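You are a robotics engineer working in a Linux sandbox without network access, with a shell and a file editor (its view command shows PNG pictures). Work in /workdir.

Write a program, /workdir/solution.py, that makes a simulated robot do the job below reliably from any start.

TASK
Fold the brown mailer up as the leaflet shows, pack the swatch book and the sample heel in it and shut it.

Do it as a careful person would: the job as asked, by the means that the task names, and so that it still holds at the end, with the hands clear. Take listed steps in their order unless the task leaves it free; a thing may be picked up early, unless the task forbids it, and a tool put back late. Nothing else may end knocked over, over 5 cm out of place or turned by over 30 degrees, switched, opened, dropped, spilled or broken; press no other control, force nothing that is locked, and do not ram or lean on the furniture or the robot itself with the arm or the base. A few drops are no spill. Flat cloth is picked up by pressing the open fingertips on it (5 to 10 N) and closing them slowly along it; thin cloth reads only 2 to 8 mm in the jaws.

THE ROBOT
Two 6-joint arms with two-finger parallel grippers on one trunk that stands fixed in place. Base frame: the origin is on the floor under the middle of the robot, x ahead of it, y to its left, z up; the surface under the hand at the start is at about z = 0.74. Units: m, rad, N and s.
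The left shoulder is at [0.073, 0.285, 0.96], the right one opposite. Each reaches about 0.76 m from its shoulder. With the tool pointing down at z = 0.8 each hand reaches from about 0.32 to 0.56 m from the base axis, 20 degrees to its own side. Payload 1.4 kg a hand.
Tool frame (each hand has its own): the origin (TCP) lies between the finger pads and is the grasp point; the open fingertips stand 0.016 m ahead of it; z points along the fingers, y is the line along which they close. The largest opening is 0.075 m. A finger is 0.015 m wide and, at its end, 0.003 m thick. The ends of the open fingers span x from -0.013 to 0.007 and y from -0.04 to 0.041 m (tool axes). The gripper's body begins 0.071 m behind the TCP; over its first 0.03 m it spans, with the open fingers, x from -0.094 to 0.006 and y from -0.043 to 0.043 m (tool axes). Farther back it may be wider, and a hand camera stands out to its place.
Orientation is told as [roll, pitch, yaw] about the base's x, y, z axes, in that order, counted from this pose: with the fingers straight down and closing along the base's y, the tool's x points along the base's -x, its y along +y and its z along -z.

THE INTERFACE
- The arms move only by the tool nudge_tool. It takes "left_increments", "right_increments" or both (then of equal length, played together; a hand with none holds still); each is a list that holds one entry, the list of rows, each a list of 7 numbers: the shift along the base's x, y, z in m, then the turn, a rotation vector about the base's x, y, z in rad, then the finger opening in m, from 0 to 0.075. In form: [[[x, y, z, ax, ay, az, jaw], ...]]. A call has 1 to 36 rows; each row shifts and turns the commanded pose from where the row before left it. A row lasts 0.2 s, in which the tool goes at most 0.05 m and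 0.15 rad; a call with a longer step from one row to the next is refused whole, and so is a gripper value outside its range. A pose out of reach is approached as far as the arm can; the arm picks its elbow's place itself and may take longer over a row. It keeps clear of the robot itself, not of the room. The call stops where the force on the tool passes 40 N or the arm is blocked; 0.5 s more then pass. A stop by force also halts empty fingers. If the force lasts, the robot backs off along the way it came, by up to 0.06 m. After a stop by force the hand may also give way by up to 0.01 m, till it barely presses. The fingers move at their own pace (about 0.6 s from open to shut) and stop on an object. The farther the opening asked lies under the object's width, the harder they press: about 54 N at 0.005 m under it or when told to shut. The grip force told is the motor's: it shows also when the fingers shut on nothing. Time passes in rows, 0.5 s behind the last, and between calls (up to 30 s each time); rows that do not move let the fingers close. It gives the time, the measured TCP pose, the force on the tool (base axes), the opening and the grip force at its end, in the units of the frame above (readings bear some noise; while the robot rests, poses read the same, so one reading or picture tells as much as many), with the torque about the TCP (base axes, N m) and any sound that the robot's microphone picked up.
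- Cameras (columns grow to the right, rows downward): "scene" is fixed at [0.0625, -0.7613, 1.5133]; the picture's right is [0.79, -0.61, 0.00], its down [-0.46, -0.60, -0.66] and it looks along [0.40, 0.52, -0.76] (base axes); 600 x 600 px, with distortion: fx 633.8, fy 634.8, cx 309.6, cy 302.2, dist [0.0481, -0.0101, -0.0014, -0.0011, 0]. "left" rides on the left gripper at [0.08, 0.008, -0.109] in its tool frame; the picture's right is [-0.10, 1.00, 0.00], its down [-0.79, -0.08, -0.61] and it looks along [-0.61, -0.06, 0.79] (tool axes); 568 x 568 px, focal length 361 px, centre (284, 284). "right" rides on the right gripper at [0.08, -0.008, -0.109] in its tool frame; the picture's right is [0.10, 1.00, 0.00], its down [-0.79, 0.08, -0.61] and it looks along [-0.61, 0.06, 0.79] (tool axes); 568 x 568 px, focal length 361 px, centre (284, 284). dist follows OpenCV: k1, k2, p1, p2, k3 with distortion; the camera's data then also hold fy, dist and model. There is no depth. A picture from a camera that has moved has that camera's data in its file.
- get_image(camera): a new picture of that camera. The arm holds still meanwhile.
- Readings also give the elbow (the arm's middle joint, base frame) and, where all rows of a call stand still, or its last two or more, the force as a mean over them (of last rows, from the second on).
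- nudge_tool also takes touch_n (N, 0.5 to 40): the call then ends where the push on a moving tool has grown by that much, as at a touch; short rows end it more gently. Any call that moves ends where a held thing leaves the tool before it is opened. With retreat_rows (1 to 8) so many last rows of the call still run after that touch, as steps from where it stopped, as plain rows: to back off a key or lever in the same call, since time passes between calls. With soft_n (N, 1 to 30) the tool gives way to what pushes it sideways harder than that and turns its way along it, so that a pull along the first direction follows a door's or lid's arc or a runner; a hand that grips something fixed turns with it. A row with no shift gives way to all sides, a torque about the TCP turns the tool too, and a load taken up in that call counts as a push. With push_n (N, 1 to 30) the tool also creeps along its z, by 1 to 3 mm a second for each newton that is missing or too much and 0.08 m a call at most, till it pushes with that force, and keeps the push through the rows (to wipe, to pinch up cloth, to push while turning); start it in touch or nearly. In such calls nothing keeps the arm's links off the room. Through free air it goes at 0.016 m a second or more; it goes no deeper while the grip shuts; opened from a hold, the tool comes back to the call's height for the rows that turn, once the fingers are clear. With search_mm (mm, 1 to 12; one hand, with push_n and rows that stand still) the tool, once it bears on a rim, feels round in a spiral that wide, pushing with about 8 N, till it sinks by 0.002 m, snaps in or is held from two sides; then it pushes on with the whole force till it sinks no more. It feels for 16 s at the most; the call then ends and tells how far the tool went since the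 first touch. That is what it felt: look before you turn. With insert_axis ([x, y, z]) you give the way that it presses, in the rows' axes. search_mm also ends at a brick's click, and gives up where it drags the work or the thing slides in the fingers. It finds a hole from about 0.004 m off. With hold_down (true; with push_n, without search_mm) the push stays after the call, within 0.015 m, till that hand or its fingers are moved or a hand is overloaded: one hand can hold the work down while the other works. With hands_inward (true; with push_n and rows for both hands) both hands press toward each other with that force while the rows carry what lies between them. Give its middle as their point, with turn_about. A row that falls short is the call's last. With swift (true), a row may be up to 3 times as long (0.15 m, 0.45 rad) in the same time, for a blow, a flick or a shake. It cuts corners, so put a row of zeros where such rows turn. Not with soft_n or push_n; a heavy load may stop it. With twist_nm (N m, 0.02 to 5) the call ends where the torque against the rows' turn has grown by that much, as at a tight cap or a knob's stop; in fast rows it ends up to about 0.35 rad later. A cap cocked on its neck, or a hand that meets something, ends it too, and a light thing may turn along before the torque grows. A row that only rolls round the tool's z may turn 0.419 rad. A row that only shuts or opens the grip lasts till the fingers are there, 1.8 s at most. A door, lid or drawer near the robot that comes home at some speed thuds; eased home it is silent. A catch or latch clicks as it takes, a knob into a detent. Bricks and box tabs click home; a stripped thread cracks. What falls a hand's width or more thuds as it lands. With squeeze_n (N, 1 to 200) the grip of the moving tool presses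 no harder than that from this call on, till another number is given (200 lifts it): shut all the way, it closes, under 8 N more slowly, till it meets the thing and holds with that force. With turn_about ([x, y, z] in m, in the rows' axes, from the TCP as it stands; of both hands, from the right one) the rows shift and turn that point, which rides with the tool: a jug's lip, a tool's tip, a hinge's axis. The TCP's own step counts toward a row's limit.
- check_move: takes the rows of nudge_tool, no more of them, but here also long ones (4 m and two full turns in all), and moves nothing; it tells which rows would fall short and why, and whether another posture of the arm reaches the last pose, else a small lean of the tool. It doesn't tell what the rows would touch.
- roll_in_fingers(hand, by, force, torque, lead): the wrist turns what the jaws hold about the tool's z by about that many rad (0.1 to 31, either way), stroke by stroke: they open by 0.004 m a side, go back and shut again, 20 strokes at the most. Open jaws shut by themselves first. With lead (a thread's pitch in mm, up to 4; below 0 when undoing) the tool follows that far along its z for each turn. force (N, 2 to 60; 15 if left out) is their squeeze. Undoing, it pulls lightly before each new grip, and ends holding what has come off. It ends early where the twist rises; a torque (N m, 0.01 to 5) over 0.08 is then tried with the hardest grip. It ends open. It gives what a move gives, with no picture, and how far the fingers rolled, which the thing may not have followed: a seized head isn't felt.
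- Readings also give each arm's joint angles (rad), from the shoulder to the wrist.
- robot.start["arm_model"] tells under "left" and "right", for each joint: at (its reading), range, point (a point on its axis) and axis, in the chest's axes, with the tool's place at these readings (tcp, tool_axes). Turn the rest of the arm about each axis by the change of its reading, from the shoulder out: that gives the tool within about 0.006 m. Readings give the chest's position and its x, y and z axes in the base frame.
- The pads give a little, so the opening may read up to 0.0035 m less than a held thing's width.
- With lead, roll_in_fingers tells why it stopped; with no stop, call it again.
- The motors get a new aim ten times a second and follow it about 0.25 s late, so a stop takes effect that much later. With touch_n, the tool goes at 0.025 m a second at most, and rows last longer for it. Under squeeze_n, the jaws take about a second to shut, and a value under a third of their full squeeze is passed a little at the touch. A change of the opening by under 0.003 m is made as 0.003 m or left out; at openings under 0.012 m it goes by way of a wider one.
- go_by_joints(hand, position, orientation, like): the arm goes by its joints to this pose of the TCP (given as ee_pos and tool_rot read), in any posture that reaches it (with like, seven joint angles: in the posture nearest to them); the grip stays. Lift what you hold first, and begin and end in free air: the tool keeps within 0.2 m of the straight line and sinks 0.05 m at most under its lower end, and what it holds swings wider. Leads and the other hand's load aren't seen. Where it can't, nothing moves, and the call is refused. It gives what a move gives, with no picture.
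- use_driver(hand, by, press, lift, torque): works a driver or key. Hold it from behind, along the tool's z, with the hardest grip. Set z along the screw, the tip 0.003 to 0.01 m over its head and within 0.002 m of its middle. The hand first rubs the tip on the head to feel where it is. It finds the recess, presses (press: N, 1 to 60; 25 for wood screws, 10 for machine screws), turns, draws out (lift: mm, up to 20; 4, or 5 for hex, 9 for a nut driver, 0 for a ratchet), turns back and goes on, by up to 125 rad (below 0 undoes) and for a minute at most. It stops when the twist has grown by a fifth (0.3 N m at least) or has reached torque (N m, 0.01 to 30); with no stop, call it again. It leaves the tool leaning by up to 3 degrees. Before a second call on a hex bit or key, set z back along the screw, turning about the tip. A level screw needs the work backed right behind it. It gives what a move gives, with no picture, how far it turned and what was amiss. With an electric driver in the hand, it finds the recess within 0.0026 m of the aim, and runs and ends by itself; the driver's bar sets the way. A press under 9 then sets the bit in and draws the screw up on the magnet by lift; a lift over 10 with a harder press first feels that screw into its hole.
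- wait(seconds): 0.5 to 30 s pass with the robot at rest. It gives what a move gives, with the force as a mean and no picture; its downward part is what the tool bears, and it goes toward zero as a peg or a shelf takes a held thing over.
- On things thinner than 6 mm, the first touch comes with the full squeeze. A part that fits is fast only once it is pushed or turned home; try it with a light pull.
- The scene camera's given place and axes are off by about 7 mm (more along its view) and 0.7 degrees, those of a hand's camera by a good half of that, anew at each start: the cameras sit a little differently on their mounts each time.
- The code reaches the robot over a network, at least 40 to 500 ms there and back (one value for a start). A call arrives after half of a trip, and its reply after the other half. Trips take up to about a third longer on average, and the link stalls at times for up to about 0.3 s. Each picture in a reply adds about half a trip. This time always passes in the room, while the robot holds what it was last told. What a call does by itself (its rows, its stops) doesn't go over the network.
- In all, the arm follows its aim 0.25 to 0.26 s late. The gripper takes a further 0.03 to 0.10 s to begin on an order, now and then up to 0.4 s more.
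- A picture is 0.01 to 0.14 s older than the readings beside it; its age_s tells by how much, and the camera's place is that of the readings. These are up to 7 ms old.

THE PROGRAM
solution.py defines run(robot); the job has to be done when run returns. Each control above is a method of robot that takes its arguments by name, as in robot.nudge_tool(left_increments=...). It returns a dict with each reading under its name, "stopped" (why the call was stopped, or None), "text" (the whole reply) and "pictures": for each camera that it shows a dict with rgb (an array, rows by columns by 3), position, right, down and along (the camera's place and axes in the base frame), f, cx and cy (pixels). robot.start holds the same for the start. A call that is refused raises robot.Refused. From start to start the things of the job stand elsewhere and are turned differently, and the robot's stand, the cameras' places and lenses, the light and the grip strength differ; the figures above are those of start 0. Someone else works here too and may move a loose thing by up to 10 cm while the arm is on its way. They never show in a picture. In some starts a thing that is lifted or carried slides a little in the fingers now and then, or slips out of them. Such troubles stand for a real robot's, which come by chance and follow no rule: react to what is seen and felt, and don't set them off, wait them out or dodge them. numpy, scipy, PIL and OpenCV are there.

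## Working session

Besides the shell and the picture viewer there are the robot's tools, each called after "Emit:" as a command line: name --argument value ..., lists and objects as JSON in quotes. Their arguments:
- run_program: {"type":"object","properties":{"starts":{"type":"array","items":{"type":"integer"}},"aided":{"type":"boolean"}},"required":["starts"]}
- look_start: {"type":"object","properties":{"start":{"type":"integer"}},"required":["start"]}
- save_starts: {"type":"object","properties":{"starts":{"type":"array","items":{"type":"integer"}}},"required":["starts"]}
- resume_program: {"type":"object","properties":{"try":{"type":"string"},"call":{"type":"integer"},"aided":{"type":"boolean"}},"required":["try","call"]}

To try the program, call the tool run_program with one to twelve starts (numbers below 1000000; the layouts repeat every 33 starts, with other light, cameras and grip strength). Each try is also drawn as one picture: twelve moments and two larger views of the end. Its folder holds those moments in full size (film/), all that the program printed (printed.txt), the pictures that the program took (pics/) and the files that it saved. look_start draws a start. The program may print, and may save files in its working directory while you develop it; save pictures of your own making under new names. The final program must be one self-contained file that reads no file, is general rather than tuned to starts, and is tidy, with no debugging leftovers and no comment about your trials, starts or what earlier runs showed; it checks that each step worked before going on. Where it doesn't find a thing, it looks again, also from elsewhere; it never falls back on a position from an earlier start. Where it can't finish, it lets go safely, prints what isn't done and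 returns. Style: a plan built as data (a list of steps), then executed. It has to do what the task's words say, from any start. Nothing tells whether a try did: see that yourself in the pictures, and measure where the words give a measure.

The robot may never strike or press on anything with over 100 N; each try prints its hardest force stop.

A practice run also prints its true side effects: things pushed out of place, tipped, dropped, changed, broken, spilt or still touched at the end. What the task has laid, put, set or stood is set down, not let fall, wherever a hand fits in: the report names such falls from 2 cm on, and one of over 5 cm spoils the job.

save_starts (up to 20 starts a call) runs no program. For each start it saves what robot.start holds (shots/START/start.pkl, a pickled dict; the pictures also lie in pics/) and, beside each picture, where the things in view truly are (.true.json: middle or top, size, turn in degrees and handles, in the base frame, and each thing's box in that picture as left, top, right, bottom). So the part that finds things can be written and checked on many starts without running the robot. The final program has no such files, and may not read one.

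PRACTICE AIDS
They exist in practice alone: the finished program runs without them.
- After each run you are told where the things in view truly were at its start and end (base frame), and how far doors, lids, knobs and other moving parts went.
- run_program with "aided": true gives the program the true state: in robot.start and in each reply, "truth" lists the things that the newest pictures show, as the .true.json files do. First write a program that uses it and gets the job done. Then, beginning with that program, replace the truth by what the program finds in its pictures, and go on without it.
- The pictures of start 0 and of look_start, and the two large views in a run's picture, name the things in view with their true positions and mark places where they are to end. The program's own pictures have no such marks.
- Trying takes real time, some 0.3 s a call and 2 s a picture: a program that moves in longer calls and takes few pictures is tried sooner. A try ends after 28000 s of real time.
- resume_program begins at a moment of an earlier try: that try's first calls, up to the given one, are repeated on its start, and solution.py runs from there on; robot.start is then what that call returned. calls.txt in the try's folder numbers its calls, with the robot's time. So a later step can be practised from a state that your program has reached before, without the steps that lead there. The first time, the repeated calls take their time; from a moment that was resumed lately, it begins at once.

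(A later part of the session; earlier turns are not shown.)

```bash
cd /workdir && cat src/p2.py
```

```text
# -------------------------------------------------------------------------------------- mailer

# The flat blank, seen from the middle of its base: u runs toward the lid, v to the left.
Panel = namedtuple("Panel", "parent hinge axis corners")
CARD = 3.0


def blank_panels():
    def panel(parent, hinge, axis, outline):
        corners = np.array([[(u, v, z) for u, v in outline] for z in (0, CARD)], float)
        return Panel(parent, np.array([*hinge, CARD / 2]), axis, corners)

    def both_sides(half):
        return half + [(u, -v) for u, v in reversed(half)]

    def both_ends(half):
        return half + [(-u, v) for u, v in reversed(half)]

    panels = {
        "base": panel(None, (0, 0), ZERO, both_sides([(-64, 103.5), (64, 103.5)])),
        "front": panel("base", (-64, 0), Y, both_sides([(-127, 99.4), (-64, 99.4)])),
        "back": panel("base", (64, 0), -Y, both_sides([(64, 99.4), (127.4, 99.4)])),
        "lid": panel("back", (127.4, 0), -Y, both_sides([(127.4, 92.6), (251.5, 92.6)])),
        "flap": panel("lid", (251.5, 0), -Y, both_sides([(251.5, 87.5), (290.2, 87.5), (301.4, 81.2), (307.6, 70)])),
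    }
    ear = [(67.5, 99.4), (125, 99.4), (122.6, 134.4), (108.9, 159.7), (71, 159.7), (67.5, 156.5)]
    wing = [(127.5, 92.6), (244.4, 92.6), (225.5, 145.9), (181.7, 145.9), (161.6, 134.4), (144.7, 121.5), (135.1, 110)]
    inner = [(61.3, 173.1), (58.5, 233.7), (46.9, 233.7), (43.8, 236.5), (23.4, 236.5), (20.3, 233.7)]
    for side, sign in (("left_", 1), ("right_", -1)):
        for name, parent, outline in (
                ("front_ear", "front", [(-u, v) for u, v in ear]),
                ("back_ear", "back", ear),
                ("outer", "base", both_ends([(65.5, 103.5), (65.5, 166.6)])),
                ("top", side + "outer", both_ends([(61.5, 166.6), (61.3, 173.1)])),
                ("inner", side + "top", both_ends(inner)),
                ("wing", "lid", wing)):
            outline = [(u, sign * v) for u, v in outline]
            panels[side + name] = panel(parent, outline[0], sign * X, outline)
    return panels


def outline_samples(corners):
    """Points along the edges of both faces of a panel, each with a close neighbour."""
    pairs = []
    for start, end in zip(corners.reshape(-1, 3), np.roll(corners, -1, 1).reshape(-1, 3)):
        length = np.linalg.norm(end - start)
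        pairs.append(start + (end - start) * (np.arange(1, length, 2)[:, None, None] + [[0], [0.1]]) / length)
    return np.concatenate(pairs)


def hangs_on(name, crease):
    return name == crease or (name is not None and hangs_on(PANELS[name].parent, crease))


PANELS = blank_panels()
SAMPLES = {name: outline_samples(panel.corners) for name, panel in PANELS.items()}
MOVED_BY = np.repeat([[hangs_on(name, crease) for crease in PANELS] for name in PANELS],
                     [len(points) for points in SAMPLES.values()], 0)


def panel_frames(pose, angles):
    """For each panel the turn and shift that take it from the flat blank to where it is."""
    frames = {None: (heading(pose[2]), placed(ZERO, pose))}
    for name, panel in PANELS.items():
        turn, shift = frames[panel.parent]
        fold = rotation(np.radians(angles.get(name, 0)) * panel.axis)
        frames[name] = turn @ fold, turn @ (panel.hinge - fold @ panel.hinge) + shift
    del frames[None]
    return frames


def panel_corners(pose, angles):
    return [PANELS[name].corners @ turn.T + shift for name, (turn, shift) in panel_frames(pose, angles).items()]


# -------------------------------------------------------------------------------------- vision

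def camera_pose(picture):
    axes = np.column_stack([picture["right"], picture["down"], picture["along"]])
    return from_robot(picture["position"]), Rotation.from_matrix(axes).as_matrix()


def pixels(image, points):
    column, row = np.clip(np.rint(points), 0, np.subtract(image.shape[1::-1], 1)).astype(int).T
    return image[row, column]


class View:
    """A picture sorted by colour, with the outline of the card against the green table."""

    def __init__(self, picture):
        self.eye, self.axes = camera_pose(picture)
        self.focal = np.array([picture["f"], picture.get("fy", picture["f"])])
        self.centre = np.array([picture["cx"], picture["cy"]]) - 0.5
        rgb = np.asarray(picture["rgb"], np.float32)
        if picture.get("dist") is not None:
            lens = np.vstack([np.column_stack([np.diag(self.focal), self.centre]), Z])
            rgb = cv2.undistort(rgb, lens, np.asarray(picture["dist"], float))
        red, green, blue = np.log(cv2.GaussianBlur(rgb, (0, 0), 1.0) + 4).transpose(2, 0, 1)
        redness, yellowness, light = red - green, green - blue, green - 5.0
        table = (redness < -0.12) & (yellowness > 0.06)
        if table.sum() > 2000:
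            redness += -0.27 - np.median(redness[table])
            yellowness += 0.17 - np.median(yellowness[table])
            light -= np.median(light[table])
        self.colours = {
            "table": (redness < -0.14) & (yellowness > 0.07),
            "card": (redness > 0.03) & (yellowness > 0.13) & (yellowness < 0.6),
            "orange": (redness > 0.15) & (yellowness >= 0.6),
            "white": (np.abs(redness + 0.01) < 0.1) & (yellowness < 0.15) & (light > 0.1),
        }
        self.evidence = (self.colours["card"].astype(np.float32) - self.colours["table"])[::3, ::3].copy()
        self.outline, self.normals = self.card_outline(redness + 0.06)

    def card_outline(self, level):
        inside = (level > 0).astype(np.uint8)
        rim = inside > cv2.erode(inside, cv2.getStructuringElement(cv2.MORPH_CROSS, (3, 3)))
        points = np.argwhere(rim)[::2, ::-1].astype(float)
        slope = np.dstack(np.gradient(level)[::-1])
        normals = -pixels(cv2.GaussianBlur(slope, (0, 0), 1.2), points)
        normals /= np.linalg.norm(normals, axis=1, keepdims=True) + 1e-9
        good = np.all([pixels(self.colours[colour], points + offset * normals)
                       for colour, offset in (("card", -4), ("card", -2), ("table", 3), ("table", 4.5))], 0)
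        fall = np.maximum(-(pixels(slope, points) * normals).sum(1), 0.02)
        points += normals * (np.minimum(pixels(level, points) / fall, 1) + 0.26)[:, None]
        return points[good], normals[good]

    def project(self, points):
        local = (points - self.eye) @ self.axes
        return local[..., :2] / np.maximum(local[..., 2:], 10) * self.focal + self.centre

    def sees(self, colour, points):
        """Which points of a grid lie in front of that colour."""
        image = self.colours[colour].astype(np.uint8)
        return cv2.remap(image, self.project(points).astype(np.float32), None, cv2.INTER_NEAREST)

    def agreement(self, corners):
        """Card less table that shows where these panels would."""
        mask = np.zeros_like(self.evidence)
        for panel in corners:
            points = (self.project(panel.reshape(-1, 3)) * 8 / 3).astype(np.int32)
            cv2.fillConvexPoly(mask, cv2.convexHull(points), 1, cv2.LINE_8, 3)
        return float((mask * self.evidence).sum())

    def match(self, corners, samples, reach):
        """Pairs seen outline points with samples on the model's silhouette."""
        mask = np.zeros(self.colours["card"].shape, np.uint8)
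        for panel in corners:
            low, high = np.rint(self.project(panel) * 8).astype(np.int32)
            for face in (low, high, *np.stack([low, high, np.roll(high, 1, 0), np.roll(low, 1, 0)], 1)):
                cv2.fillPoly(mask, [face], 1, cv2.LINE_8, 3)
        points, neighbours = self.project(samples).transpose(1, 0, 2)
        normals = (neighbours - points)[:, ::-1] * (1, -1)
        normals /= np.linalg.norm(normals, axis=1, keepdims=True) + 1e-9
        outward = pixels(mask, points - 1.6 * normals).astype(int) - pixels(mask, points + 1.6 * normals)
        normals *= outward[:, None]
        rim = np.flatnonzero(outward)
        tree = cKDTree(np.c_[points[rim], 1.5 * reach * normals[rim]])
        distance, nearest = tree.query(np.c_[self.outline, 1.5 * reach * self.normals], distance_upper_bound=reach)
        paired = rim[nearest[distance < reach]]
        return paired, normals[paired], ((points[paired] - self.outline[distance < reach]) * normals[paired]).sum(1)


Fit = namedtuple("Fit", "pose angles information paired")


def fit_outline(views, pose, angles, spreads, reaches=(24, 16, 12, 8, 6, 5, 4, 4)):
    """Fits the mailer's pose, its creases and the cameras to the outlines that the views show.

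    spreads tells how far off these may be: x, y, yaw, each panel's angle, then each camera's
    shift and turn. The views are corrected in place.
    """
    start = np.r_[pose, [angles.get(name, 0) for name in PANELS]]
    change, size = np.zeros(len(spreads)), len(start)
    for reach in reaches:
        frames, corners = panel_frames(pose, angles), panel_corners(pose, angles)
        samples = np.concatenate([SAMPLES[name] @ turn.T + shift for name, (turn, shift) in frames.items()])
        hinges = [(placed(ZERO, pose), Z)] + [(turn @ PANELS[name].hinge + shift, turn @ PANELS[name].axis)
                                              for name, (turn, shift) in frames.items()]
        twists = np.radians([np.r_[np.cross(point, axis), axis] for point, axis in hinges])
        information = np.diag(np.power(spreads, -2.0))
        gradient, paired = information @ change, 0
        for index, view in enumerate(views):
            which, normals, misses = view.match(corners, samples, reach)
            points = samples[which, 0]
            local = (points - view.eye) @ view.axes
            across = normals * view.focal / local[:, 2:]
            pull = np.c_[across, -(across * local[:, :2]).sum(1) / local[:, 2]] @ view.axes.T
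            slopes = np.zeros((len(which), len(spreads)))
            slopes[:, :size] = np.c_[pull[:, :2], np.c_[pull, np.cross(points, pull)] @ twists.T]
            slopes[:, 3:size] *= MOVED_BY[which]
            slopes[:, size + 6 * index:][:, :6] = -np.c_[pull, np.radians(np.cross(points - view.eye, pull))]
            weighted = slopes.T * 0.1 / ((reach / 6) ** 2 + misses**2)
            information, gradient = information + weighted @ slopes, gradient + weighted @ misses
            paired += len(which)
        update = -np.linalg.solve(information, gradient)
        change += update
        pose, angles = (start + change[:size])[:3], dict(zip(PANELS, (start + change[:size])[3:]))
        for view, (shift, turn) in zip(views, update[size:].reshape(-1, 2, 3)):
            view.eye, view.axes = view.eye + shift, rotation(np.radians(turn)) @ view.axes
    return Fit(pose, angles, information, paired)


def search_pose(views, angles, pose, reach, turn):
    """The pose within reach and turn of a guess at which the mailer best covers the card seen."""
    shape = panel_corners(ZERO, angles)

    def agreement(candidate):
        corners = [placed(panel, candidate) for panel in shape]
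        return sum(view.agreement(corners) for view in views)

    steps = np.array([40.0, 40.0, 20.0])
    best = pose + grid(*[np.arange(-span, span + 1, step) for span, step in zip((reach, reach, turn), steps)])
    for keep in (8, 4, 2, 1):
        best = sorted(np.unique(best.reshape(-1, 3), axis=0), key=agreement)[-keep:]
        steps /= 2
        best = np.array([candidate + steps * grid(*[(-1, 0, 1)] * 3) for candidate in best])
    return max(best.reshape(-1, 3), key=agreement)


Thing = namedtuple("Thing", "name colour length width height")
BOOK = Thing("swatch book", "white", 100, 44, 17)
HEEL = Thing("sample heel", "orange", 64, 56, 17)


def sightings(thing, views):
    """Poses (x, y, yaw of the long side) at which the views show a thing, the best view first."""
    cells = grid(np.arange(100, 850, 1.5), np.arange(-750, 750, 1.5), [thing.height])[:, :, 0]
    found = []
    for view in views:
        ground = view.sees("table", cells) | view.sees("card", cells)
        mask = cv2.morphologyEx(view.sees(thing.colour, cells), cv2.MORPH_OPEN, np.ones((4, 4), np.uint8))
        for contour in cv2.findContours(mask, cv2.RETR_EXTERNAL, cv2.CHAIN_APPROX_NONE)[0]:
            centre, size, yaw = cv2.minAreaRect(pixels(cells, contour[:, 0])[:, :2].astype(np.float32))
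            misfit = abs(max(size) - thing.length) + abs(min(size) - thing.width)
            around = 1.4 * contour[:, 0] - 0.4 * contour[:, 0].mean(0)
            if misfit < 28 and pixels(ground, around).mean() > 0.4:
                yaw = (yaw + (90 if size[0] > size[1] else 0)) % 180 - 90
                found.append((misfit + np.linalg.norm(view.eye[:2] - centre) / 25, (*centre, yaw)))
    return [np.array(pose) for _, pose in sorted(found)]
```

```bash
cd /workdir/dev && cat rig.py sk.py
```

```text
import numpy as np, json, pickle
from kin import *
import col
np.set_printoptions(precision=4, suppress=True, linewidth=200)
import builtins
_print = builtins.print
def print(*a): _print(*[" ".join(map(str, x)) if isinstance(x, tuple) else x for x in a])

RESUME = ('', 0)
class Key(tuple):
    def __new__(c, t, nom):
        k = tuple.__new__(c, t); k.nom = nom; return k
class Hand:
    def __init__(s, name, start, model):
        s.name = name; s.side = 1 if name == 'left' else -1
        s.chain = Chain(model, np.array([0, 0, 0.96]))
        s.dz = 0; s.read(start); s.sync(); s.jaw = min(0.075, round(s.gap + 0.0004, 3))
    def read(s, r):
        n = s.name
        if n + '_ee_pos' not in r: return
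        s.p = np.array(r[n + '_ee_pos']); s.R = from_rpy(r[n + '_tool_rot'])
        s.q = np.array(r[n + '_joint angles'])[Chain.USED]
        s.f = np.array(r.get(n + '_mean force', r[n + '_force'])); s.gap = r[n + '_finger_gap']; s.grip = r[n + '_finger_force']
    def sync(s):
        s.cp, s.cR = s.p.copy(), s.R.copy()

class Rig:
    def __init__(s, robot):
        s.robot = robot; st = robot.start; s.fake = type(robot).__name__ == 'Fake'
        model = st.get('arm_model') or pickle.load(open('/workdir/shots/0/start.pkl', 'rb'))['arm_model']
        extra = 'left_ee_pos' not in st
        if extra: st = robot.wait(seconds=0.5)
        s.L = Hand('left', st, model['left']); s.R = Hand('right', st, model['right'])
        s.truth = {}; s.take(st); s.n = 0; s.shots = []; s.log = []; s.states = {}; s.mem = {}; s.check = False
        if RESUME[1]:
            s.states = {k: v for k, v in pickle.load(open('/workdir/runs/%s/state.pkl' % RESUME[0], 'rb')).items() if k <= RESUME[1]}
            S = s.states[RESUME[1]]; s.n = RESUME[1] + extra; s.truth = dict(S['truth']); s.mem = dict(S['mem'])
            for h in (s.L, s.R): h.cp, h.cR, h.jaw, h.dz = S[h.name]
            s.take(st)
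    def save(s):
        s.states[s.n] = dict(truth=dict(s.truth), mem=dict(s.mem), **{h.name: (h.cp, h.cR, h.jaw, getattr(h, 'dz', 0)) for h in (s.L, s.R)})
        pickle.dump(s.states, open('state.pkl', 'wb'))
    def take(s, r):
        s.L.read(r); s.R.read(r); s.last = r
        s.fresh = [t['name'].replace('brown mailer ', '') for t in r.get('truth', []) or []]
        for t in r.get('truth', []) or []: s.truth[t['name'].replace('brown mailer ', '')] = t
    def expect(s, at=None, **A):
        import blank
        if not s.fake: return
        if at: s.truth['brown mailer'].update(centre=[at[0], at[1], 0.741], yaw=-90)
        for k, n in blank.NAMES.items():
            if k in A or k[:-1] in A: s.truth.setdefault(n, {})['now'] = A.get(k, A.get(k[:-1]))
    def near(s, paths, free):
        import blank, sk
        A = {k: s.truth[n]['now'] for k, n in blank.NAMES.items() if n in s.truth}; out = {}
        for h, P in paths.items():
            S = sk.Side(s, h); N = [getattr(k, 'nom', k) for k in P if len(k) == 3 and k[0] is not None and k[1] is not None]
            for k in N[::-max(1, len(N) // 10)]:
                for n, d in blank.gaps(S, (k[0], k[1], h.jaw if k[2] is None else k[2]), A, 10, fingers=free).items(): out[h.name[0] + ' ' + n] = min(d, out.get(h.name[0] + ' ' + n, 99))
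        if out: print('   ## call', s.n + 1, out)
    def move(s, paths, v=0.035, w=0.13, hold=0, free=False, **opt):
        """paths: {hand: [(p, R, jaw), ...]}, equally long; None keeps the last value."""
        hands = list(paths); n = max(len(paths[h]) for h in hands)
        cur = {h: (h.cp, h.cR, h.jaw) for h in hands}; rows = {h: [] for h in hands}; poses = {h: [] for h in hands}
        for i in range(n):
            tgt = {}
            for h in hands:
                t = paths[h][min(i, len(paths[h]) - 1)]; t = tuple(t) + (None,) * (3 - len(t))
                tgt[h] = tuple(c if x is None else x for x, c in zip(t, cur[h]))
            d = {h: (np.array(tgt[h][0]) - cur[h][0], rotvec(tgt[h][1] @ cur[h][1].T)) for h in hands}
            k = max(1, *[int(np.ceil(max(np.linalg.norm(d[h][0]) / v, np.linalg.norm(d[h][1]) / w))) for h in hands])
            for h in hands:
                for j in range(1, k + 1):
                    jaw = cur[h][2] + (tgt[h][2] - cur[h][2]) * j / k
                    rows[h].append([*(d[h][0] / k), *(d[h][1] / k), float(np.clip(jaw, 0, 0.075))])
                    poses[h].append((cur[h][0] + d[h][0] * j / k, rot(d[h][1] * j / k) @ cur[h][1], jaw))
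                cur[h] = (np.array(tgt[h][0], float), tgt[h][1], tgt[h][2])
        for h in hands:
            rows[h] += [[0] * 6 + [rows[h][-1][6]]] * hold; poses[h] += [poses[h][-1]] * hold
        N = len(rows[hands[0]])
        s.precheck(poses, N)
        if s.fake or free: s.near(paths, free)
        if len(hands) == 1 and hasattr(s.robot, 'check_move') and s.check:
            h = hands[0]; cr = []; p, Rr = h.cp, h.cR
            for P in poses[h][-1::-max(1, N // 3)][::-1]:
                cr.append([*map(float, P[0] - p), *map(float, rotvec(P[1] @ Rr.T)), float(np.clip(P[2], 0, 0.075))]); p, Rr = P[:2]
            t = s.robot.check_move(**{h.name + '_increments': [cr]})['text']; s.n += 1; s.save()
            if 'every row' not in t: print('   CHECK', s.n, t[:150])
        for a in range(0, N, 36):
            r = s.robot.nudge_tool(**{h.name + '_increments': [[[float(x) for x in row] for row in rows[h][a:a + 36]]] for h in hands}, **opt)
            s.take(r); s.n += 1
            for h in hands: h.cp, h.cR, h.jaw = poses[h][min(N, a + 36) - 1]
            s.save()
            s.log += [(h.name, h.cp, h.cR, h.p, h.R, h.q, h.f, np.array(r[h.name + '_wrist_torque']), hold) for h in hands]
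            if r['stopped']:
                print('   stopped:', r['stopped'])
                for h in hands: h.sync()
                s.save()
                if 'touch_n' not in opt and 'left the tool' not in r['stopped']: raise RuntimeError('stopped')
                return r
            extra = [k for k in r if not (k in ('stopped', 'text', 'clock', 'truth', 'pictures') or k.startswith(('left_', 'right_', 'chest', 'stops so')) or 'joints allow' in k)]
            for k in extra: print('   note:', s.n, k[:12], str(r[k])[-130:])
            if any('short by' in str(r[k]) for k in extra): raise RuntimeError('short')
        return r
    def precheck(s, poses, N):
        q = {h: h.q for h in (s.L, s.R)}; worst = 1; bad = {}; tr = 1
        for i in sorted({*range(0, N, 2), N - 1}):
            C = []
            for h in (s.L, s.R):
                p, R, j = poses[h][i] if h in poses else (h.p, h.R, h.jaw)
                q[h], e = h.chain.ik(p, R, q[h], 25); C.append(col.caps(h.chain, q[h], j)); tr = min(tr, col.trunk(C[-1]))
                if min(q[h][4], np.pi - q[h][4]) < 0.25: bad[h.name + ' J5'] = round(q[h][4], 2)
                if e > 5e-4 and e > bad.get(h.name, (0,))[0]: bad[h.name] = (round(e, 4), i, q[h].round(2))
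            worst = min(worst, col.clearance(*C))
        if worst < 0.0005 or bad or tr < 0.002: print('   !! call', s.n + 1, 'clear %.3f trunk %.3f' % (worst, tr), bad)
    def travel(s, goals, **k):
        """goals: {hand: [pose, ...]}; between them the joints move evenly"""
        paths = {}
        for h, G in goals.items():
            q = h.chain.ik(h.cp, h.cR)[0]; jaw = h.jaw; paths[h] = []
            for p, R, j in G:
                q2, e = h.chain.ik(np.array(p), R); j = jaw if j is None else j
                if e: print('   IK travel', h.name, p, round(e, 4), q2)
                n = max(1, int(np.ceil(np.abs(q2 - q).max() / 0.12)))
                paths[h] += [(*h.chain.fk(q + (q2 - q) * i / n), jaw + (j - jaw) * i / n) for i in range(1, n + 1)]; q, jaw = q2, j
        return s.move(paths, **dict(dict(v=0.045, w=0.145, free=True), **k))
    def go(s, h, p=None, R=None, jaw=None, **k):
        return s.move({h: [(p, R, jaw)]}, **k)
    def joints(s, h, p, R, like=None):
        kw = {} if like is None else dict(like=[like[0], like[1], 0, *like[2:]])
        r = s.robot.go_by_joints(hand=h.name, position=[float(x) for x in p], orientation=[float(x) for x in to_rpy(R)], **kw)
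        s.take(r); s.n += 1; h.cp, h.cR = np.array(p, float), R
        if r['stopped']: print('   stopped:', r['stopped']); h.sync()
        return r
    def pic(s, cam):
        r = s.robot.get_image(camera=cam); s.take(r); s.n += 1
        p = r['pictures'][cam]; s.save()
        s.shots.append(dict(cam=cam, pic=p, truth=r.get('truth'), **{h.name: (h.p, h.R, h.q, h.gap) for h in (s.L, s.R)}))
        return p
    def dump(s):
        pickle.dump(s.shots, open('shots.pkl', 'wb')); pickle.dump(s.log, open('log.pkl', 'wb'))
    def say(s, tag, *hands):
        print(tag, *['| %s p %s err %s rot %.1f f %s gap %.4f' % (h.name[0], h.p, ((h.p - h.cp) * 1000).round(1), np.degrees(np.linalg.norm(rotvec(h.R @ h.cR.T))), h.f.round(1), h.gap) for h in hands])
    def angles(s):
        return ' '.join('%s=%.0f' % (''.join(w[0] for w in k.split()), t['now']) + '?' * (k not in s.fresh) for k, t in sorted(s.truth.items()) if 'now' in t and abs(t['now']) > 2.5)

CAM_P = np.array([0.08, 0, -0.109]); CAM_Z = unit([-0.61, 0, 0.79])
def look_pose(eye, at, up):
    """TCP pose that puts the hand camera at eye, looking at a point; up = where the tool's x side goes"""
    z = unit(np.array(at, float) - eye); C = frame(z, up); Ct = frame(CAM_Z, [1, 0, 0])
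    R = C @ Ct.T
    return np.array(eye) - R @ CAM_P, R

Z = np.array([0, 0, 1.0])
def tcp(p, R): return np.asarray(p) - 0.016 * R[:, 2]
def tip_of(h): return h.p + 0.016 * h.R[:, 2]
def land(g, h, reach=0.03):
    """lower the hand till it stops; leaves it just touching; returns tip position"""
    for k in range(12):
        p0 = h.p.copy(); g.go(h, h.cp - 0.005 * Z, hold=1)
        if p0[2] - h.p[2] < 0.0012 and h.p[2] - h.cp[2] > 0.005: break
    return tip_of(h)
def truth_frame(g):
    m = g.truth['brown mailer']; a = np.radians(m['yaw'] + 90)
    U = np.array([np.cos(a), np.sin(a), 0]); V = np.array([-np.sin(a), np.cos(a), 0])
    O = np.array([*m['centre'][:2], 0.74])
    return O, U, V, (lambda u, v, z: O + u * U + v * V + z * Z)

KJ = np.array([80, 75, 80, 11, 11, 10.0])
def load(h, p, R, F, at=None, q=None):
    """command that leaves the tool at (p, R) while it pushes with F at the point at"""
    q, e = h.chain.ik(p, R, h.q if q is None else q)
    if e > 1e-3: print('   IK', h.name, p, round(e, 4), q)
    F = np.asarray(F, float)
    if not F.any(): return p, R
    pm, Rm, J = h.chain.jac(q)
    at = p + 0.016 * R[:, 2] if at is None else at
    p2, R2 = h.chain.fk(q + J.T @ np.r_[F, np.cross(at - p, F)] / KJ)
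    return p + p2 - pm, R2 @ Rm.T @ R

def loadw(h, p, R, loads):
    """command that leaves the tool at (p, R) while it exerts the (point, force) pairs"""
    q, e = h.chain.ik(p, R, h.q)
    if e > 1e-3: print('   IK', h.name, p, round(e, 4), q)
    w = sum((np.r_[F, np.cross(at - p, F)] for at, F in loads), np.zeros(6))
    pm, Rm, J = h.chain.jac(q); p2, R2 = h.chain.fk(q + J.T @ w / KJ)
    return p + p2 - pm, R2 @ Rm.T @ R
from rig import *
rad = np.radians
def sn(a): return np.sin(rad(a))
def cs(a): return np.cos(rad(a))
class Side:
    """mailer frame mirrored so that +w is the hand's own side"""
    def __init__(s, g, h, O=None, yaw=None):
        if O is None:
            m = g.truth['brown mailer']; O = m['centre'][:2]; yaw = rad(m['yaw'] + 90)
        s.g, s.h = g, h; s.O = np.array([*O, 0.74]); s.dz = getattr(h, 'dz', 0)
        s.M = np.array([[np.cos(yaw), -np.sin(yaw) * h.side, 0], [np.sin(yaw), np.cos(yaw) * h.side, 0], [0, 0, 1]])
    def pose(s, tip, point=(0, 0, -1), cam=(-1, 0, 0), jaw=0.0, F=(0, 0, 0), finger=None, back=0):
        R = frame(s.M @ point, s.M @ cam); p = s.O + s.M @ (np.array(tip) / 1000) + getattr(s.h, 'dz', 0) * Z
        c = p.copy()
        if finger is not None: c = p - R[:, 1] * np.sign(R[:, 1] @ s.M @ finger) * jaw / 2
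        return Key((*load(s.h, tcp(c, R), R, s.M @ np.array(F, float), at=p - back / 1000 * R[:, 2]), jaw), (tcp(c, R), R, jaw))
    def W(s, p): return s.O + s.M @ (np.array(p, float) / 1000) + getattr(s.h, 'dz', 0) * Z
    def span(s, a, b, cam, Fa=(0, 0, 0), Fb=(0, 0, 0), jaw=None, lean=0):
        """fingertips at a and b"""
        A, B = s.W(a), s.W(b); y = unit(B - A); z = unit(-Z + y * y[2]); x = np.cross(y, z)
        if x @ s.M @ cam < 0: x, y = -x, -y
        R = np.stack([x, y, z], 1); R = rot(-y * lean) @ R
        jaw = np.linalg.norm(B - A) if jaw is None else jaw
        return Key((*loadw(s.h, tcp((A + B) / 2, R), R, [(A, s.M @ np.array(Fa, float)), (B, s.M @ np.array(Fb, float))]), jaw), (tcp((A + B) / 2, R), R, jaw))
    def wrench(s):
        h = s.h; qc, _ = h.chain.ik(h.cp, h.cR, h.q); qm, _ = h.chain.ik(h.p, h.R, h.q)
        p, R, J = h.chain.jac(qm); w = np.linalg.solve(J.T, KJ * (qc - qm))
        return (s.M.T @ w[:3]).round(1), (s.M.T @ w[3:] * h.side).round(2)
    def tip(s, finger=None):
        h = s.h; p = tip_of(h) - getattr(h, 'dz', 0) * Z
        if finger is not None: p = p + h.R[:, 1] * np.sign(h.R[:, 1] @ s.M @ finger) * h.gap / 2
        return (s.M.T @ (p - s.O) * 1000).round(1)
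    def force(s):
        """force the hand exerts, from the joint deflection"""
        h = s.h; qc, _ = h.chain.ik(h.cp, h.cR, h.q); qm, _ = h.chain.ik(h.p, h.R, h.q)
        p, R, J = h.chain.jac(qm); r = 0.016 * R[:, 2]; Jt = J[:3] + np.cross(J[3:].T, r).T
        w = np.array([.3, .3, .3, 1, 1, 1])
        return (s.M.T @ np.linalg.lstsq(Jt.T * w[:, None], KJ * (qc - qm) * w, rcond=None)[0]).round(1)
def park(g, *hands):
    g.travel({h: [([h.cp[0], h.cp[1], max(h.cp[2], 0.87)], h.cR, None), ([0.30, 0.33 * h.side, 0.95], R_DOWN, None)] for h in hands})
def mailer(g):
    m = g.truth['brown mailer']; return 'mailer %s yaw %.0f tilt %s' % (m['centre'], m['yaw'] + 90, m.get('tilt'))
def shift_book(g, to):
    L = g.L
    for k in range(2):
        b = g.truth['swatch book']; a = rad((b['yaw'] - 90) % 180 + 90); c = np.array(b['centre'])
        R = frame(-Z, [np.cos(a), np.sin(a), 0]); R2 = frame(-Z, [-1, 0, 0]); T = np.array([*to, c[2]])
        g.go(L, c + 0.06 * Z, R, 0.075, hold=1); g.pic('left')
        if np.linalg.norm(g.truth['swatch book']['centre'] - c) < 0.003: break
        print('book moved', c, g.truth['swatch book']['centre'])
    g.go(L, c + 0.011 * Z, hold=1)
    g.go(L, jaw=0.0, hold=3, squeeze_n=20); print('book gap', L.gap)
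    g.move({L: [(c + 0.07 * Z,), (T + 0.07 * Z, R2), (T + 0.012 * Z,)]}, hold=2)
    g.go(L, jaw=0.075, hold=3); g.go(L, T + 0.12 * Z)
def drag(g, to):
    m = g.truth['brown mailer']; O = np.array(m['centre'][:2]); yaw = rad(m['yaw'] + 90)
    def P(h, t, z, f):
        S = Side(g, h, O + t * (np.array(to) - O), yaw * (1 - t)); d = np.array([*unit(np.array(to) - O), 0])
        return S.pose((-20, 90, z), (0.2, -0.3, -1), (-1, 0.5, 0), 0, np.array([0, 0, -f]) + (t > 0) * 0.5 * f * (S.M.T @ d))
    H = (g.L, g.R)
    g.move({h: [P(h, 0, 100, 0), P(h, 0, 15, 0)] for h in H})
    g.move({h: [P(h, 0, 3, 0), P(h, 0, 3, 12)] for h in H}, v=0.015, hold=1)
    g.move({h: [P(h, t, 3, 12) for t in np.linspace(0.01, 1.12, 5)] for h in H}, v=0.012, hold=1)
    g.move({h: [P(h, 1.12, 3, 0), P(h, 1.12, 60, 0)] for h in H}, v=0.02)
```

```bash
cd /workdir/dev && for f in f1 f2 g0 g2 g4 h1 i1 i2; do echo "#### $f"; cat $f.py; done
```

```text
#### f1
from sk import *
def ang(g, k): return g.truth[k]['now']
def hold(S, u, w, f, lean=(-0.2, -0.8), cam=(-1, 1, 0), pull=(0, 0), low=3):
    g, h = S.g, S.h; P = lambda z, F: S.pose((u, w, z), (*lean, -1), cam, 0, F)
    g.travel({h: [P(90, (0, 0, 0)), P(25, (0, 0, 0))]})
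    g.move({h: [P(low, (0, 0, 0)), P(low, (0, 0, -f / 2)), P(low, (*pull, -f))]}, v=0.012, hold=1)
    S.up = [P(low, (0, 0, -f / 2)), P(low, (0, 0, 0)), P(90, (0, 0, 0))]
def unhold(S): S.g.move({S.h: S.up}, v=0.02)
def b2(g, top=42):
    L, R = g.L, g.R; l, r = Side(g, L), Side(g, R)
    def pad(th, f=0, up=0, rr=191, over=0):
        ga = max(0, th - 10) if th > 4 else 0
        if th: up = up + (f * sn(min(th, 10)) if th < 10 else 0)
        return r.pose((64 - rr * cs(th) - 3, 35, rr * sn(th) - over), (-0.08, -0.2, -1), (0, 1, 0), 0, (f * cs(ga), -0.1 * f, up - f * sn(ga)))
    def rep(tag): print(tag, r.tip(), r.force(), g.angles(), mailer(g)[7:], g.n)
    hold(l, 95, -5, 22, pull=(-4, 0))
    g.move({R: [pad(0, rr=215, over=-60), pad(0, rr=215, over=-12)]}, hold=1)
    land(g, R); R.dz = r.tip()[2] / 1000
    g.move({R: [pad(0, 0, -2, 215), pad(0, 0, -2, 191), pad(0, 13, -2)]}, v=0.005, hold=1); rep('slid')
    for a in (10, 18, 24, 32, top):
        g.move({R: [pad(a, 13 if a < 35 else 11, 0.5)]}, v=0.004, hold=1); rep(a)
    g.move({R: [pad(30, 4), pad(18, 2), pad(14, 0, 0, 215), pad(25, 0, 0, 225)]}, v=0.012, hold=1); rep('rel')
    unhold(l); park(g, L, R); g.pic('scene'); rep('free')
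def run(robot):
    g = Rig(robot); b2(g)
#### f2
from f1 import *
def side(S, u, w, z, slope, yaw=20, F=(0, 0, 0)):
    return S.pose((u, w, z), (sn(yaw) * cs(slope), -cs(yaw) * cs(slope), -sn(slope)), (-1, -0.3, 0), 0, F)
def b1(g):
    L, R = g.L, g.R; l, r = Side(g, L), Side(g, R)
    def rep(tag): print(tag, r.tip(), r.force(), g.angles(), mailer(g)[7:], g.n)
    hold(l, -85, 30, 24, lean=(0, -0.55), cam=(-0.2, 1, 0))
    g.move({R: [side(r, 200, 185, 90, 40), side(r, 200, 175, 14, 35)]}, hold=1)
    land(g, R); R.dz += r.tip()[2] / 1000; rep('landed')
    g.move({R: [side(r, 200, 175, -1, 35), side(r, 212, 125, -1, 35)]}, v=0.008, hold=1); rep('under')
    def arc(c, rr=272): return side(r, -64 + rr * cs(c), 90, rr * sn(c), 12, 15, (-1.5 * sn(c), 0, 1.5 * cs(c)))
    g.move({R: [side(r, 212, 120, 25, 30), arc(12)]}, v=0.012, hold=1); rep('in')
    for c in (25, 40, 55, 66): g.move({R: [arc(c - 7), arc(c)]}, v=0.02, hold=1); rep(c)
    g.pic('scene')
    g.move({R: [arc(c) for c in (55, 45, 35, 25, 15)]}, v=0.025, hold=1); rep('down')
    return l, r
def run(robot):
    g = Rig(robot); b1(g)
#### g0
from f1 import *
def axes(slope, yaw, roll):
    z = np.array([sn(yaw) * cs(slope), -cs(yaw) * cs(slope), -sn(slope)]); a = np.array([-cs(yaw), -sn(yaw), 0])
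    b = np.array([-sn(yaw) * sn(slope), cs(yaw) * sn(slope), -cs(slope)])
    return z, a * cs(roll) + b * sn(roll)
def fing(S, tip, o, F=(0, 0, 0), jaw=0.0, finger=None):
    return S.pose(tip, *axes(*o), jaw, F, finger)
def ear_pt(k, th, ph, l=38, rho=17, off=5):
    """k=-1 front, +1 back: point outside the ear's face and the folding direction"""
    er = np.array([k * cs(th), 0, sn(th)]); n = np.array([-k * sn(th), 0, cs(th)]); w = np.array([0, 1., 0])
    d = -sn(ph) * w + cs(ph) * n
    return np.array([k * 64, 99, 1.5]) + rho * er + l * (cs(ph) * w + sn(ph) * n) - off * d, d
def wall_pt(t, w, o, gap=0):
    """tip position for pushing the front wall at angle t"""
    if t < 80: return (-64 - 63 * cs(t) - 7 - gap, w, max(4, 63 * sn(t) - 18))
    return (-64 - 44 * cs(t) - (5 + gap) * sn(t), w, 44 * sn(t) - (4 + gap) * cs(t))
#### g2
from g1 import *
from f3 import side
def arc(r, t, rr, f, fr=0.0, w=80):
    k = np.clip((t - 80) / 60, 0, 1)
    return fing(r, (64 + rr * cs(t) + 6 * sn(t), w, rr * sn(t) - 6 * cs(t)), (18 + 10 * k, 22, -6 - 34 * k), (-f * sn(t) - fr * cs(t), 0, f * cs(t) - fr * sn(t)))
def front(g, r, rep):
    R = r.h; o = (48, -8, 70)
    def P(t, f, gap=0): return fing(r, wall_pt(t, 48, o, gap), o, (f, 0, 0.3 * f * cs(t)) if t < 80 else (f * sn(t), 0, f * cs(t)))
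    g.travel({R: [fing(r, (-135, 130, 90), (48, -15, 70))]}); g.move({R: [fing(r, (-142, 70, 30), (48, -15, 70)), P(18, 0, 12)]}, hold=1); rep('at')
    for t, f in ((18, 2), (40, 4), (60, 5), (90, 6), (120, 6), (142, 8)):
        g.move({R: [P(t, f)]}, v=0.012, hold=1); rep(t)
    g.move({R: [P(120, 1), P(95, 0), P(79, 0, 12), fing(r, (-105, 100, 100), o)]}, v=0.02, hold=1); rep('rel')
def run(robot):
    g = Rig(robot); L, R = g.L, g.R; l, r = Side(g, L), Side(g, R)
    def rep(tag): print(tag, r.tip(), r.force(), g.angles(), mailer(g)[8:-7], g.n)
    g.go(R, *arc(r, 24, 140, 0))
    g.move({L: [(L.p + 0.002 * Z, L.R), (L.p + 0.09 * Z,)]}, v=0.02)
    hold(l, 0, 62, 22, lean=(0, -0.6), cam=(0, 1, 0))
    g.move({R: [arc(r, t, 140, 3) for t in (23, 35, 48, 60, 76, 88)]}, v=0.02, hold=1); rep('up')
    g.move({R: [arc(r, t, 140, 0) for t in (70, 55, 36)] + [arc(r, 34, 140, 0, w=180)]}, v=0.025)
    g.travel({R: [fing(r, (30, 220, 130), (48, 0, 40))]})
    unhold(l); l = Side(g, L); hold(l, 30, 15, 24, lean=(0, -0.7), cam=(-1, 0, 0)); r = Side(g, R); rep('held')
    front(g, r, rep); g.travel({R: [fing(r, (30, 220, 130), (48, 0, 40))]})
    unhold(l); l = Side(g, L); hold(l, 20, 200, 26, lean=(0, -0.5), cam=(-1, 0.6, 0)); r = Side(g, R); rep('held')
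    g.travel({R: [arc(r, 26, 140, 0, w=180)]})
    g.move({R: [arc(r, 26, 140, 0)] + [arc(r, t, np.interp(t, (80, 160), (140, 108)), 2.2, 0.5) for t in range(40, 161, 12)]}, v=0.015, hold=1)
    rep('over')
    g.move({R: [arc(r, t, 110, 0) for t in (140, 120, 100, 80, 68)] + [arc(r, 68, 110, 0, w=190)]}, v=0.02, hold=1)
    unhold(l); park(g, L, R); rep('free')
#### g4
from g3 import *
U0 = -25
def outer_pt(th, rho, off): return np.array([U0, 103.5 + rho * cs(th) + off * sn(th), 1.5 + rho * sn(th) - off * cs(th)])
def inner_pt(th, ps, s, off): return outer_pt(th, 69.5, 0) + [0, s * cs(th + ps) + off * sn(th + ps), s * sn(th + ps) - off * cs(th + ps)]
def nrm(a): return np.array([0, -sn(a), cs(a)])
def corner(r, th, f=0, up=0, rr=61, over=0):
    ga = max(th / 2, th - 22)
    return r.pose((0, 170 + rr * cs(th) + 3, rr * sn(th) - over), (0.0, 0.08, -1), (-1, 0, 0), 0.0, (0, -f * cs(ga), up - f * sn(ga)))
def lift(r, th, f=2.5):
    ps = max(50 - th, 25); return fing(r, inner_pt(th, ps, 18, 5), (35, 0, 0), f * nrm(th + ps))
def roll(r, th, ps, rho, s, fa, fb):
    return r.span(outer_pt(th, rho, 2), inner_pt(th, ps, s, 2), (-1, 0, 0), fa * nrm(th), fb * nrm(th + ps))
ROLL = ((90, 35, 50, 33, 0, 2.5), (92, 65, 48, 40, 0, 3), (92, 95, 48, 42, 0, 3.2), (90, 120, 47, 42, 1.5, 3.2))
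def clamp(r, z, jaw, fz=0): return r.pose((U0, min(106 - jaw * 500, 100), z), (0, 0, -1), (-1, 0, 0), jaw, (0, 0, -fz))
def strip(g, r, rep):
    h = r.h
    g.travel({h: [corner(r, 0, rr=85, over=-60)]}); g.go(h, *corner(r, 0, rr=85, over=-12), hold=1)
    land(g, h); h.dz += r.tip()[2] / 1000
    g.move({h: [corner(r, 0, 0, -2, 85), corner(r, 0, 0, -2, 61), corner(r, 0, 11, -2)]}, v=0.005, hold=1); rep('slid')
    g.move({h: [corner(r, a, 11, 1) for a in (8, 16, 26, 38, 50)]}, v=0.003, hold=1); rep('lifted')
    g.move({h: [corner(r, 40, 0, 0, 63), corner(r, 20, 0, 0, 85)]}, v=0.012)
    g.travel({h: [fing(r, (U0, 255, 20), (35, 0, 0))]})
    g.move({h: [fing(r, (U0, 235, 3), (35, 0, 0)), fing(r, (U0, 200, 3), (35, 0, 0)), lift(r, 0)]}, v=0.012, hold=1); rep('under')
    for t in (30, 60, 90): g.move({h: [lift(r, t - 15), lift(r, t)]}, v=0.012, hold=1); rep(t)
    for k in ROLL: g.move({h: [roll(r, *k)]}, v=0.01, w=0.1, hold=2); rep(k[1])
    g.pic('scene')
    g.move({h: [clamp(r, 32, 0.042, 2)]}, v=0.008, hold=1); rep('down')
    g.move({h: [clamp(r, 28, 0.025, 1)]}, v=0.004, hold=2); rep('25')
    rr = g.move({h: [clamp(r, 28, 0.0, 1)]}, v=0.004, hold=4); rep('shut'); print(h.gap, {k: v for k, v in rr.items() if 'sound' in k or 'hear' in k})
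    g.move({h: [clamp(r, 28, 0.025)]}, hold=3); rep('open')
    g.move({h: [clamp(r, 100, 0.025)]}, hold=1); rep('up')
def run(robot):
    g = Rig(robot); l = Side(g, g.R); centre(l, 24, (0, -4)); r = Side(g, g.L); g.pic('left')
    def rep(tag): print(tag, r.tip(), r.force(), g.angles(), g.n)
    strip(g, r, rep); print(mailer(g)); g.pic('scene'); g.pic('right')
#### h1
from g4 import *
def wall(S, k, t, rr, w, o, f=0, gap=0, tilt=90):
    """fingertip on the outside of the front (k=-1) or back (k=1) wall"""
    a = max(t, 180 - tilt) if t > 130 else t
    return fing(S, (k * (64 + rr * cs(t) + (5 + gap) * sn(t)), w, 1.5 + rr * sn(t) - (5 + gap) * cs(t)), o, f * np.array([-k * sn(a), 0, cs(a)]))
BACK = [(26, 140, 80, (18, 22, -6), 0), (45, 140, 80, (18, 22, -6), 2), (65, 140, 80, (18, 22, -6), 2), (85, 135, 80, (18, 22, -6), 2), (100, 128, 80, (20, 22, -8), 2.3), (114, 120, 80, (22, 20, -5), 2.5),
        (128, 100, 75, (30, 14, 12), 3), (136, 72, 62, (42, 0, 45), 5), (140, 47, 52, (52, -12, 80), 8)]
def wait(g, s): g.take(g.robot.wait(seconds=s)); g.n += 1; g.save()
def press(g, r, k, o, rep):
    for t, f in ((144, 15), (149, 19.5)):
        g.move({r.h: [wall(r, k, t, 46, 52, o, f, tilt=28)]}, v=0.01, hold=2); rep(t)
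    wait(g, 8)
def back(g):
    L, R = g.L, g.R; l, r = Side(g, L), Side(g, R)
    def rep(tag): print(tag, r.tip(), r.force(), g.angles(), mailer(g)[8:-7], g.n)
    g.go(R, *arc(r, 24, 140, 0))
    g.move({L: [(L.p + 0.002 * Z, L.R), (L.p + 0.09 * Z,)]}, v=0.02)
    hold(l, 0, 62, 22, lean=(0, -0.6), cam=(0, 1, 0))
    g.move({R: [arc(r, t, 140, 3) for t in (23, 35, 48, 60, 76, 88)]}, v=0.02, hold=8); rep('up')
    g.move({R: [arc(r, t, 140, 0) for t in (70, 55, 36)]}, v=0.025)
    unhold(l); l = Side(g, L); hold(l, 20, 200, 26, lean=(0, -0.5), cam=(-1, 0.6, 0)); r = Side(g, R); rep('held')
    g.move({R: [wall(r, 1, *k) for k in BACK[1:6]]}, v=0.015, hold=1); rep('114')
    for k in BACK[6:]: g.move({R: [wall(r, 1, *k)]}, v=0.012, w=0.1, hold=1); rep(k[0])
    press(g, r, 1, BACK[-1][3], rep); rep('dwelt')
    g.move({R: [wall(r, 1, 152, 46, 52, (52, -12, 80), 4)] + [wall(r, 1, *k[:4], k[4] / 3) for k in BACK[:3:-1]] + [wall(r, 1, 88, 128, 80, (20, 22, -8)), wall(r, 1, 86, 128, 190, (20, 22, -8))]}, v=0.015, w=0.1, hold=1); rep('rel')
    unhold(l); park(g, L, R); g.pic('left'); rep('free')
#### i1
from h1 import *
SKIP = [('#',)]
def reporter(g, r):
    def rep(tag): m = g.truth['brown mailer']; print(tag, r.tip().round().astype(int), r.force().round().astype(int), ' '.join(a for a in g.angles().replace('=', '').replace('?', '').split() if not a.startswith(SKIP[0])), '%d,%d,%d' % (m['centre'][0] * 1000, m['centre'][1] * 1000, m['yaw'] + 90), '#%d' % g.n)
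    return rep
def front3(g, r, rep):
    R = r.h; o = (48, -8, 70)
    def P(t, f, gap=0): return fing(r, wall_pt(t, 48, o, gap), o, (f, 0, 0.3 * f * cs(t)) if t < 80 else (f * sn(t), 0, f * cs(t)))
    g.travel({R: [fing(r, (-135, 130, 90), (48, -15, 70))]}); g.move({R: [fing(r, (-142, 70, 40), (48, -15, 70))]}); g.move({R: [fing(r, (-143, 48, 9), o)]}, v=0.012, hold=1); rep('at')
    g.move({R: [P(t, f) for t, f in ((22, 2), (40, 4), (60, 5), (90, 6), (120, 6), (138, 7))]}, v=0.012, hold=4); rep('over')
    g.move({R: [P(120, 1), P(95, 0), P(79, 0, 12), fing(r, (-105, 100, 100), o)]}, v=0.02, hold=1); rep('rel')
GZ = [20, 56, 0.55]
def grip_key(S, th=90, jaw=0.0, f=0, up=0, F=(0, 0, 0)):
    d = np.array([cs(th), -GZ[2], -sn(th)])
    return S.pose(np.array([-64 - GZ[0] * cs(th), GZ[1], GZ[0] * sn(th)]) - up * unit(d), d, (0, 1, 0), jaw, np.array([0, 0, -f]) + F)
def grip(g, h, th, to=None, f=18):
    S = Side(g, h); T = S if to is None else Side(g, h, to, 0)
    g.travel({h: [grip_key(S, 78, 0.06, up=110)]}); g.move({h: [grip_key(S, 78, 0.06, up=0)]}, v=0.015)
    g.move({h: [grip_key(S, 78, 0.02), grip_key(S, 78)]}, hold=3)
    g.move({h: [grip_key(T, th, 0, 1)]}, v=0.012); g.move({h: [grip_key(T, th, 0, f)]}, v=0.012, hold=1); return T
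def ungrip(g, S, th):
    h = S.h; g.move({h: [grip_key(S, th)]}, v=0.012); g.move({h: [grip_key(S, th, 0.06)]}, hold=2); g.move({h: [grip_key(S, 80, 0.06, up=110)]}, v=0.025)
def run(robot):
    g = Rig(robot); L, R = g.L, g.R; l, r = Side(g, L), Side(g, R); rep = reporter(g, r)
    g.go(R, *arc(r, 24, 140, 0))
    g.move({L: [(L.p + 0.002 * Z, L.R), (L.p + 0.09 * Z,)]}, v=0.02)
    hold(l, 0, 62, 22, lean=(0, -0.6), cam=(0, 1, 0))
    g.move({R: [arc(r, t, 140, 3) for t in (23, 35, 48, 60, 76, 88)]}, v=0.02, hold=4); rep('up')
    g.move({R: [arc(r, t, 140, 0) for t in (70, 55, 36)] + [arc(r, 34, 140, 0, w=180)]}, v=0.025); g.expect(back=41, front=18)
    g.travel({R: [fing(r, (30, 220, 130), (48, 0, 40))]})
    unhold(l); l = Side(g, L); hold(l, 20, 15, 24, lean=(0, -0.7), cam=(-1, 0, 0)); r = Side(g, R); rep = reporter(g, r)
    front3(g, r, rep); g.expect(front=72); g.travel({R: [fing(r, (30, 220, 130), (48, 0, 40))]})
    unhold(l); l = Side(g, L); hold(l, 20, 200, 26, lean=(0, -0.5), cam=(-1, 0.6, 0)); r = Side(g, R); rep = reporter(g, r); rep('held')
    g.travel({R: [arc(r, 26, 140, 0, w=180)]}); g.move({R: [arc(r, 26, 140, 0)] + [wall(r, 1, *k) for k in BACK[1:6]]}, v=0.015)
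    g.move({R: [wall(r, 1, *k) for k in BACK[6:]]}, v=0.012, w=0.1, hold=1); rep(140)
    g.move({R: [wall(r, 1, 144, 46, 52, BACK[-1][3], 12, tilt=28)]}, v=0.01, hold=2); rep(144)
    for k in range(3): wait(g, 6); rep('dwelt')
    g.move({R: [wall(r, 1, *k[:4], k[4] / 3) for k in BACK[:3:-1]] + [wall(r, 1, 80, 128, 80, (20, 22, -8)), wall(r, 1, 78, 128, 190, (20, 22, -8))]}, v=0.015, w=0.1, hold=1); g.expect(back=88)
    unhold(l); park(g, L, R); g.pic('right'); rep('free')
    l = grip(g, L, 85, (0.45, 0)); g.expect((0.45, 0), front=85); g.pic('left'); g.pic('scene'); print(L.gap, l.tip(), l.wrench()); rep('gripped')
#### i2
from i1 import *
EAR = {-1: [(0, 52, 0, 85), (60, 50, 12, 80), (110, 45, 18, 45), (150, 42, 14, 10)], 1: [(-30, 35, 2, 0), (60, 37, 35, 0), (150, 37, 44, 0)]}
def ear2(g, r, k, rep, th=85, top=144):
    def P(ph, f, off=5, up=0):
        p, d = ear_pt(k, th, ph, off=off); T = np.array(EAR[k]); o = [np.interp(ph, T[:, 0], T[:, i]) for i in (1, 2, 3)]
        return fing(r, p - up * axes(*o)[0], o, f * d)
    a = 0 if k < 0 else -30
    A = [P(0, 0, 45, 90), P(0, 0, 45, 30), P(0, 0, 45, 8), P(0, 0, 22)] if k < 0 else [fing(r, x, (35, 12, 0)) for x in ((125, 215, 60), (135, 165, 30), (135, 130, 17))] + [P(a, 0, 15)]
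    g.travel({r.h: A[:1]}); g.move({r.h: A[1:2]}); g.move({r.h: A[2:]}, v=0.015, hold=1)
    for A in (range(a, 46, 15), range(60, top + 1, 21)):
        g.move({r.h: [P(ph, 2.5 if ph < 50 else 2) for ph in A]}, v=0.012, hold=1)
    wait(g, 6)
    g.move({r.h: [P(125, 0), P(100, 0), P(80, 0, 12), P(80, 0, 12, 80)]}, v=0.02, hold=1); rep('rel')
def ears(g, b):
    r = Side(g, b); rep = reporter(g, r)
    ear2(g, r, -1, rep); g.expect(**{'fear' + b.name[0].upper(): 88})
    g.travel({b: [fing(r, (20, 230, 80), (40, 10, 0))]})
    ear2(g, r, 1, rep); g.expect(**{'bear' + b.name[0].upper(): 88}); park(g, b)
def all_ears(g):
    L, R = g.L, g.R; g.expect(front=86, back=86, bear=-31)
    if g.fake: g.go(L, *grip_key(Side(g, L), 85))
    T = Side(g, L, (0.41, 0), 0); g.move({L: [grip_key(Side(g, L, (0.45, 0), 0), 85, 0, 1), grip_key(T, 85, 0, 1), grip_key(T, 85, 0, 18)]}, v=0.012, hold=1); g.expect((0.41, 0))
    ears(g, R); ungrip(g, T, 85); park(g, L); g.pic('right')
    grip(g, R, 85, (0.42, 0)); g.pic('right'); ears(g, L)
```

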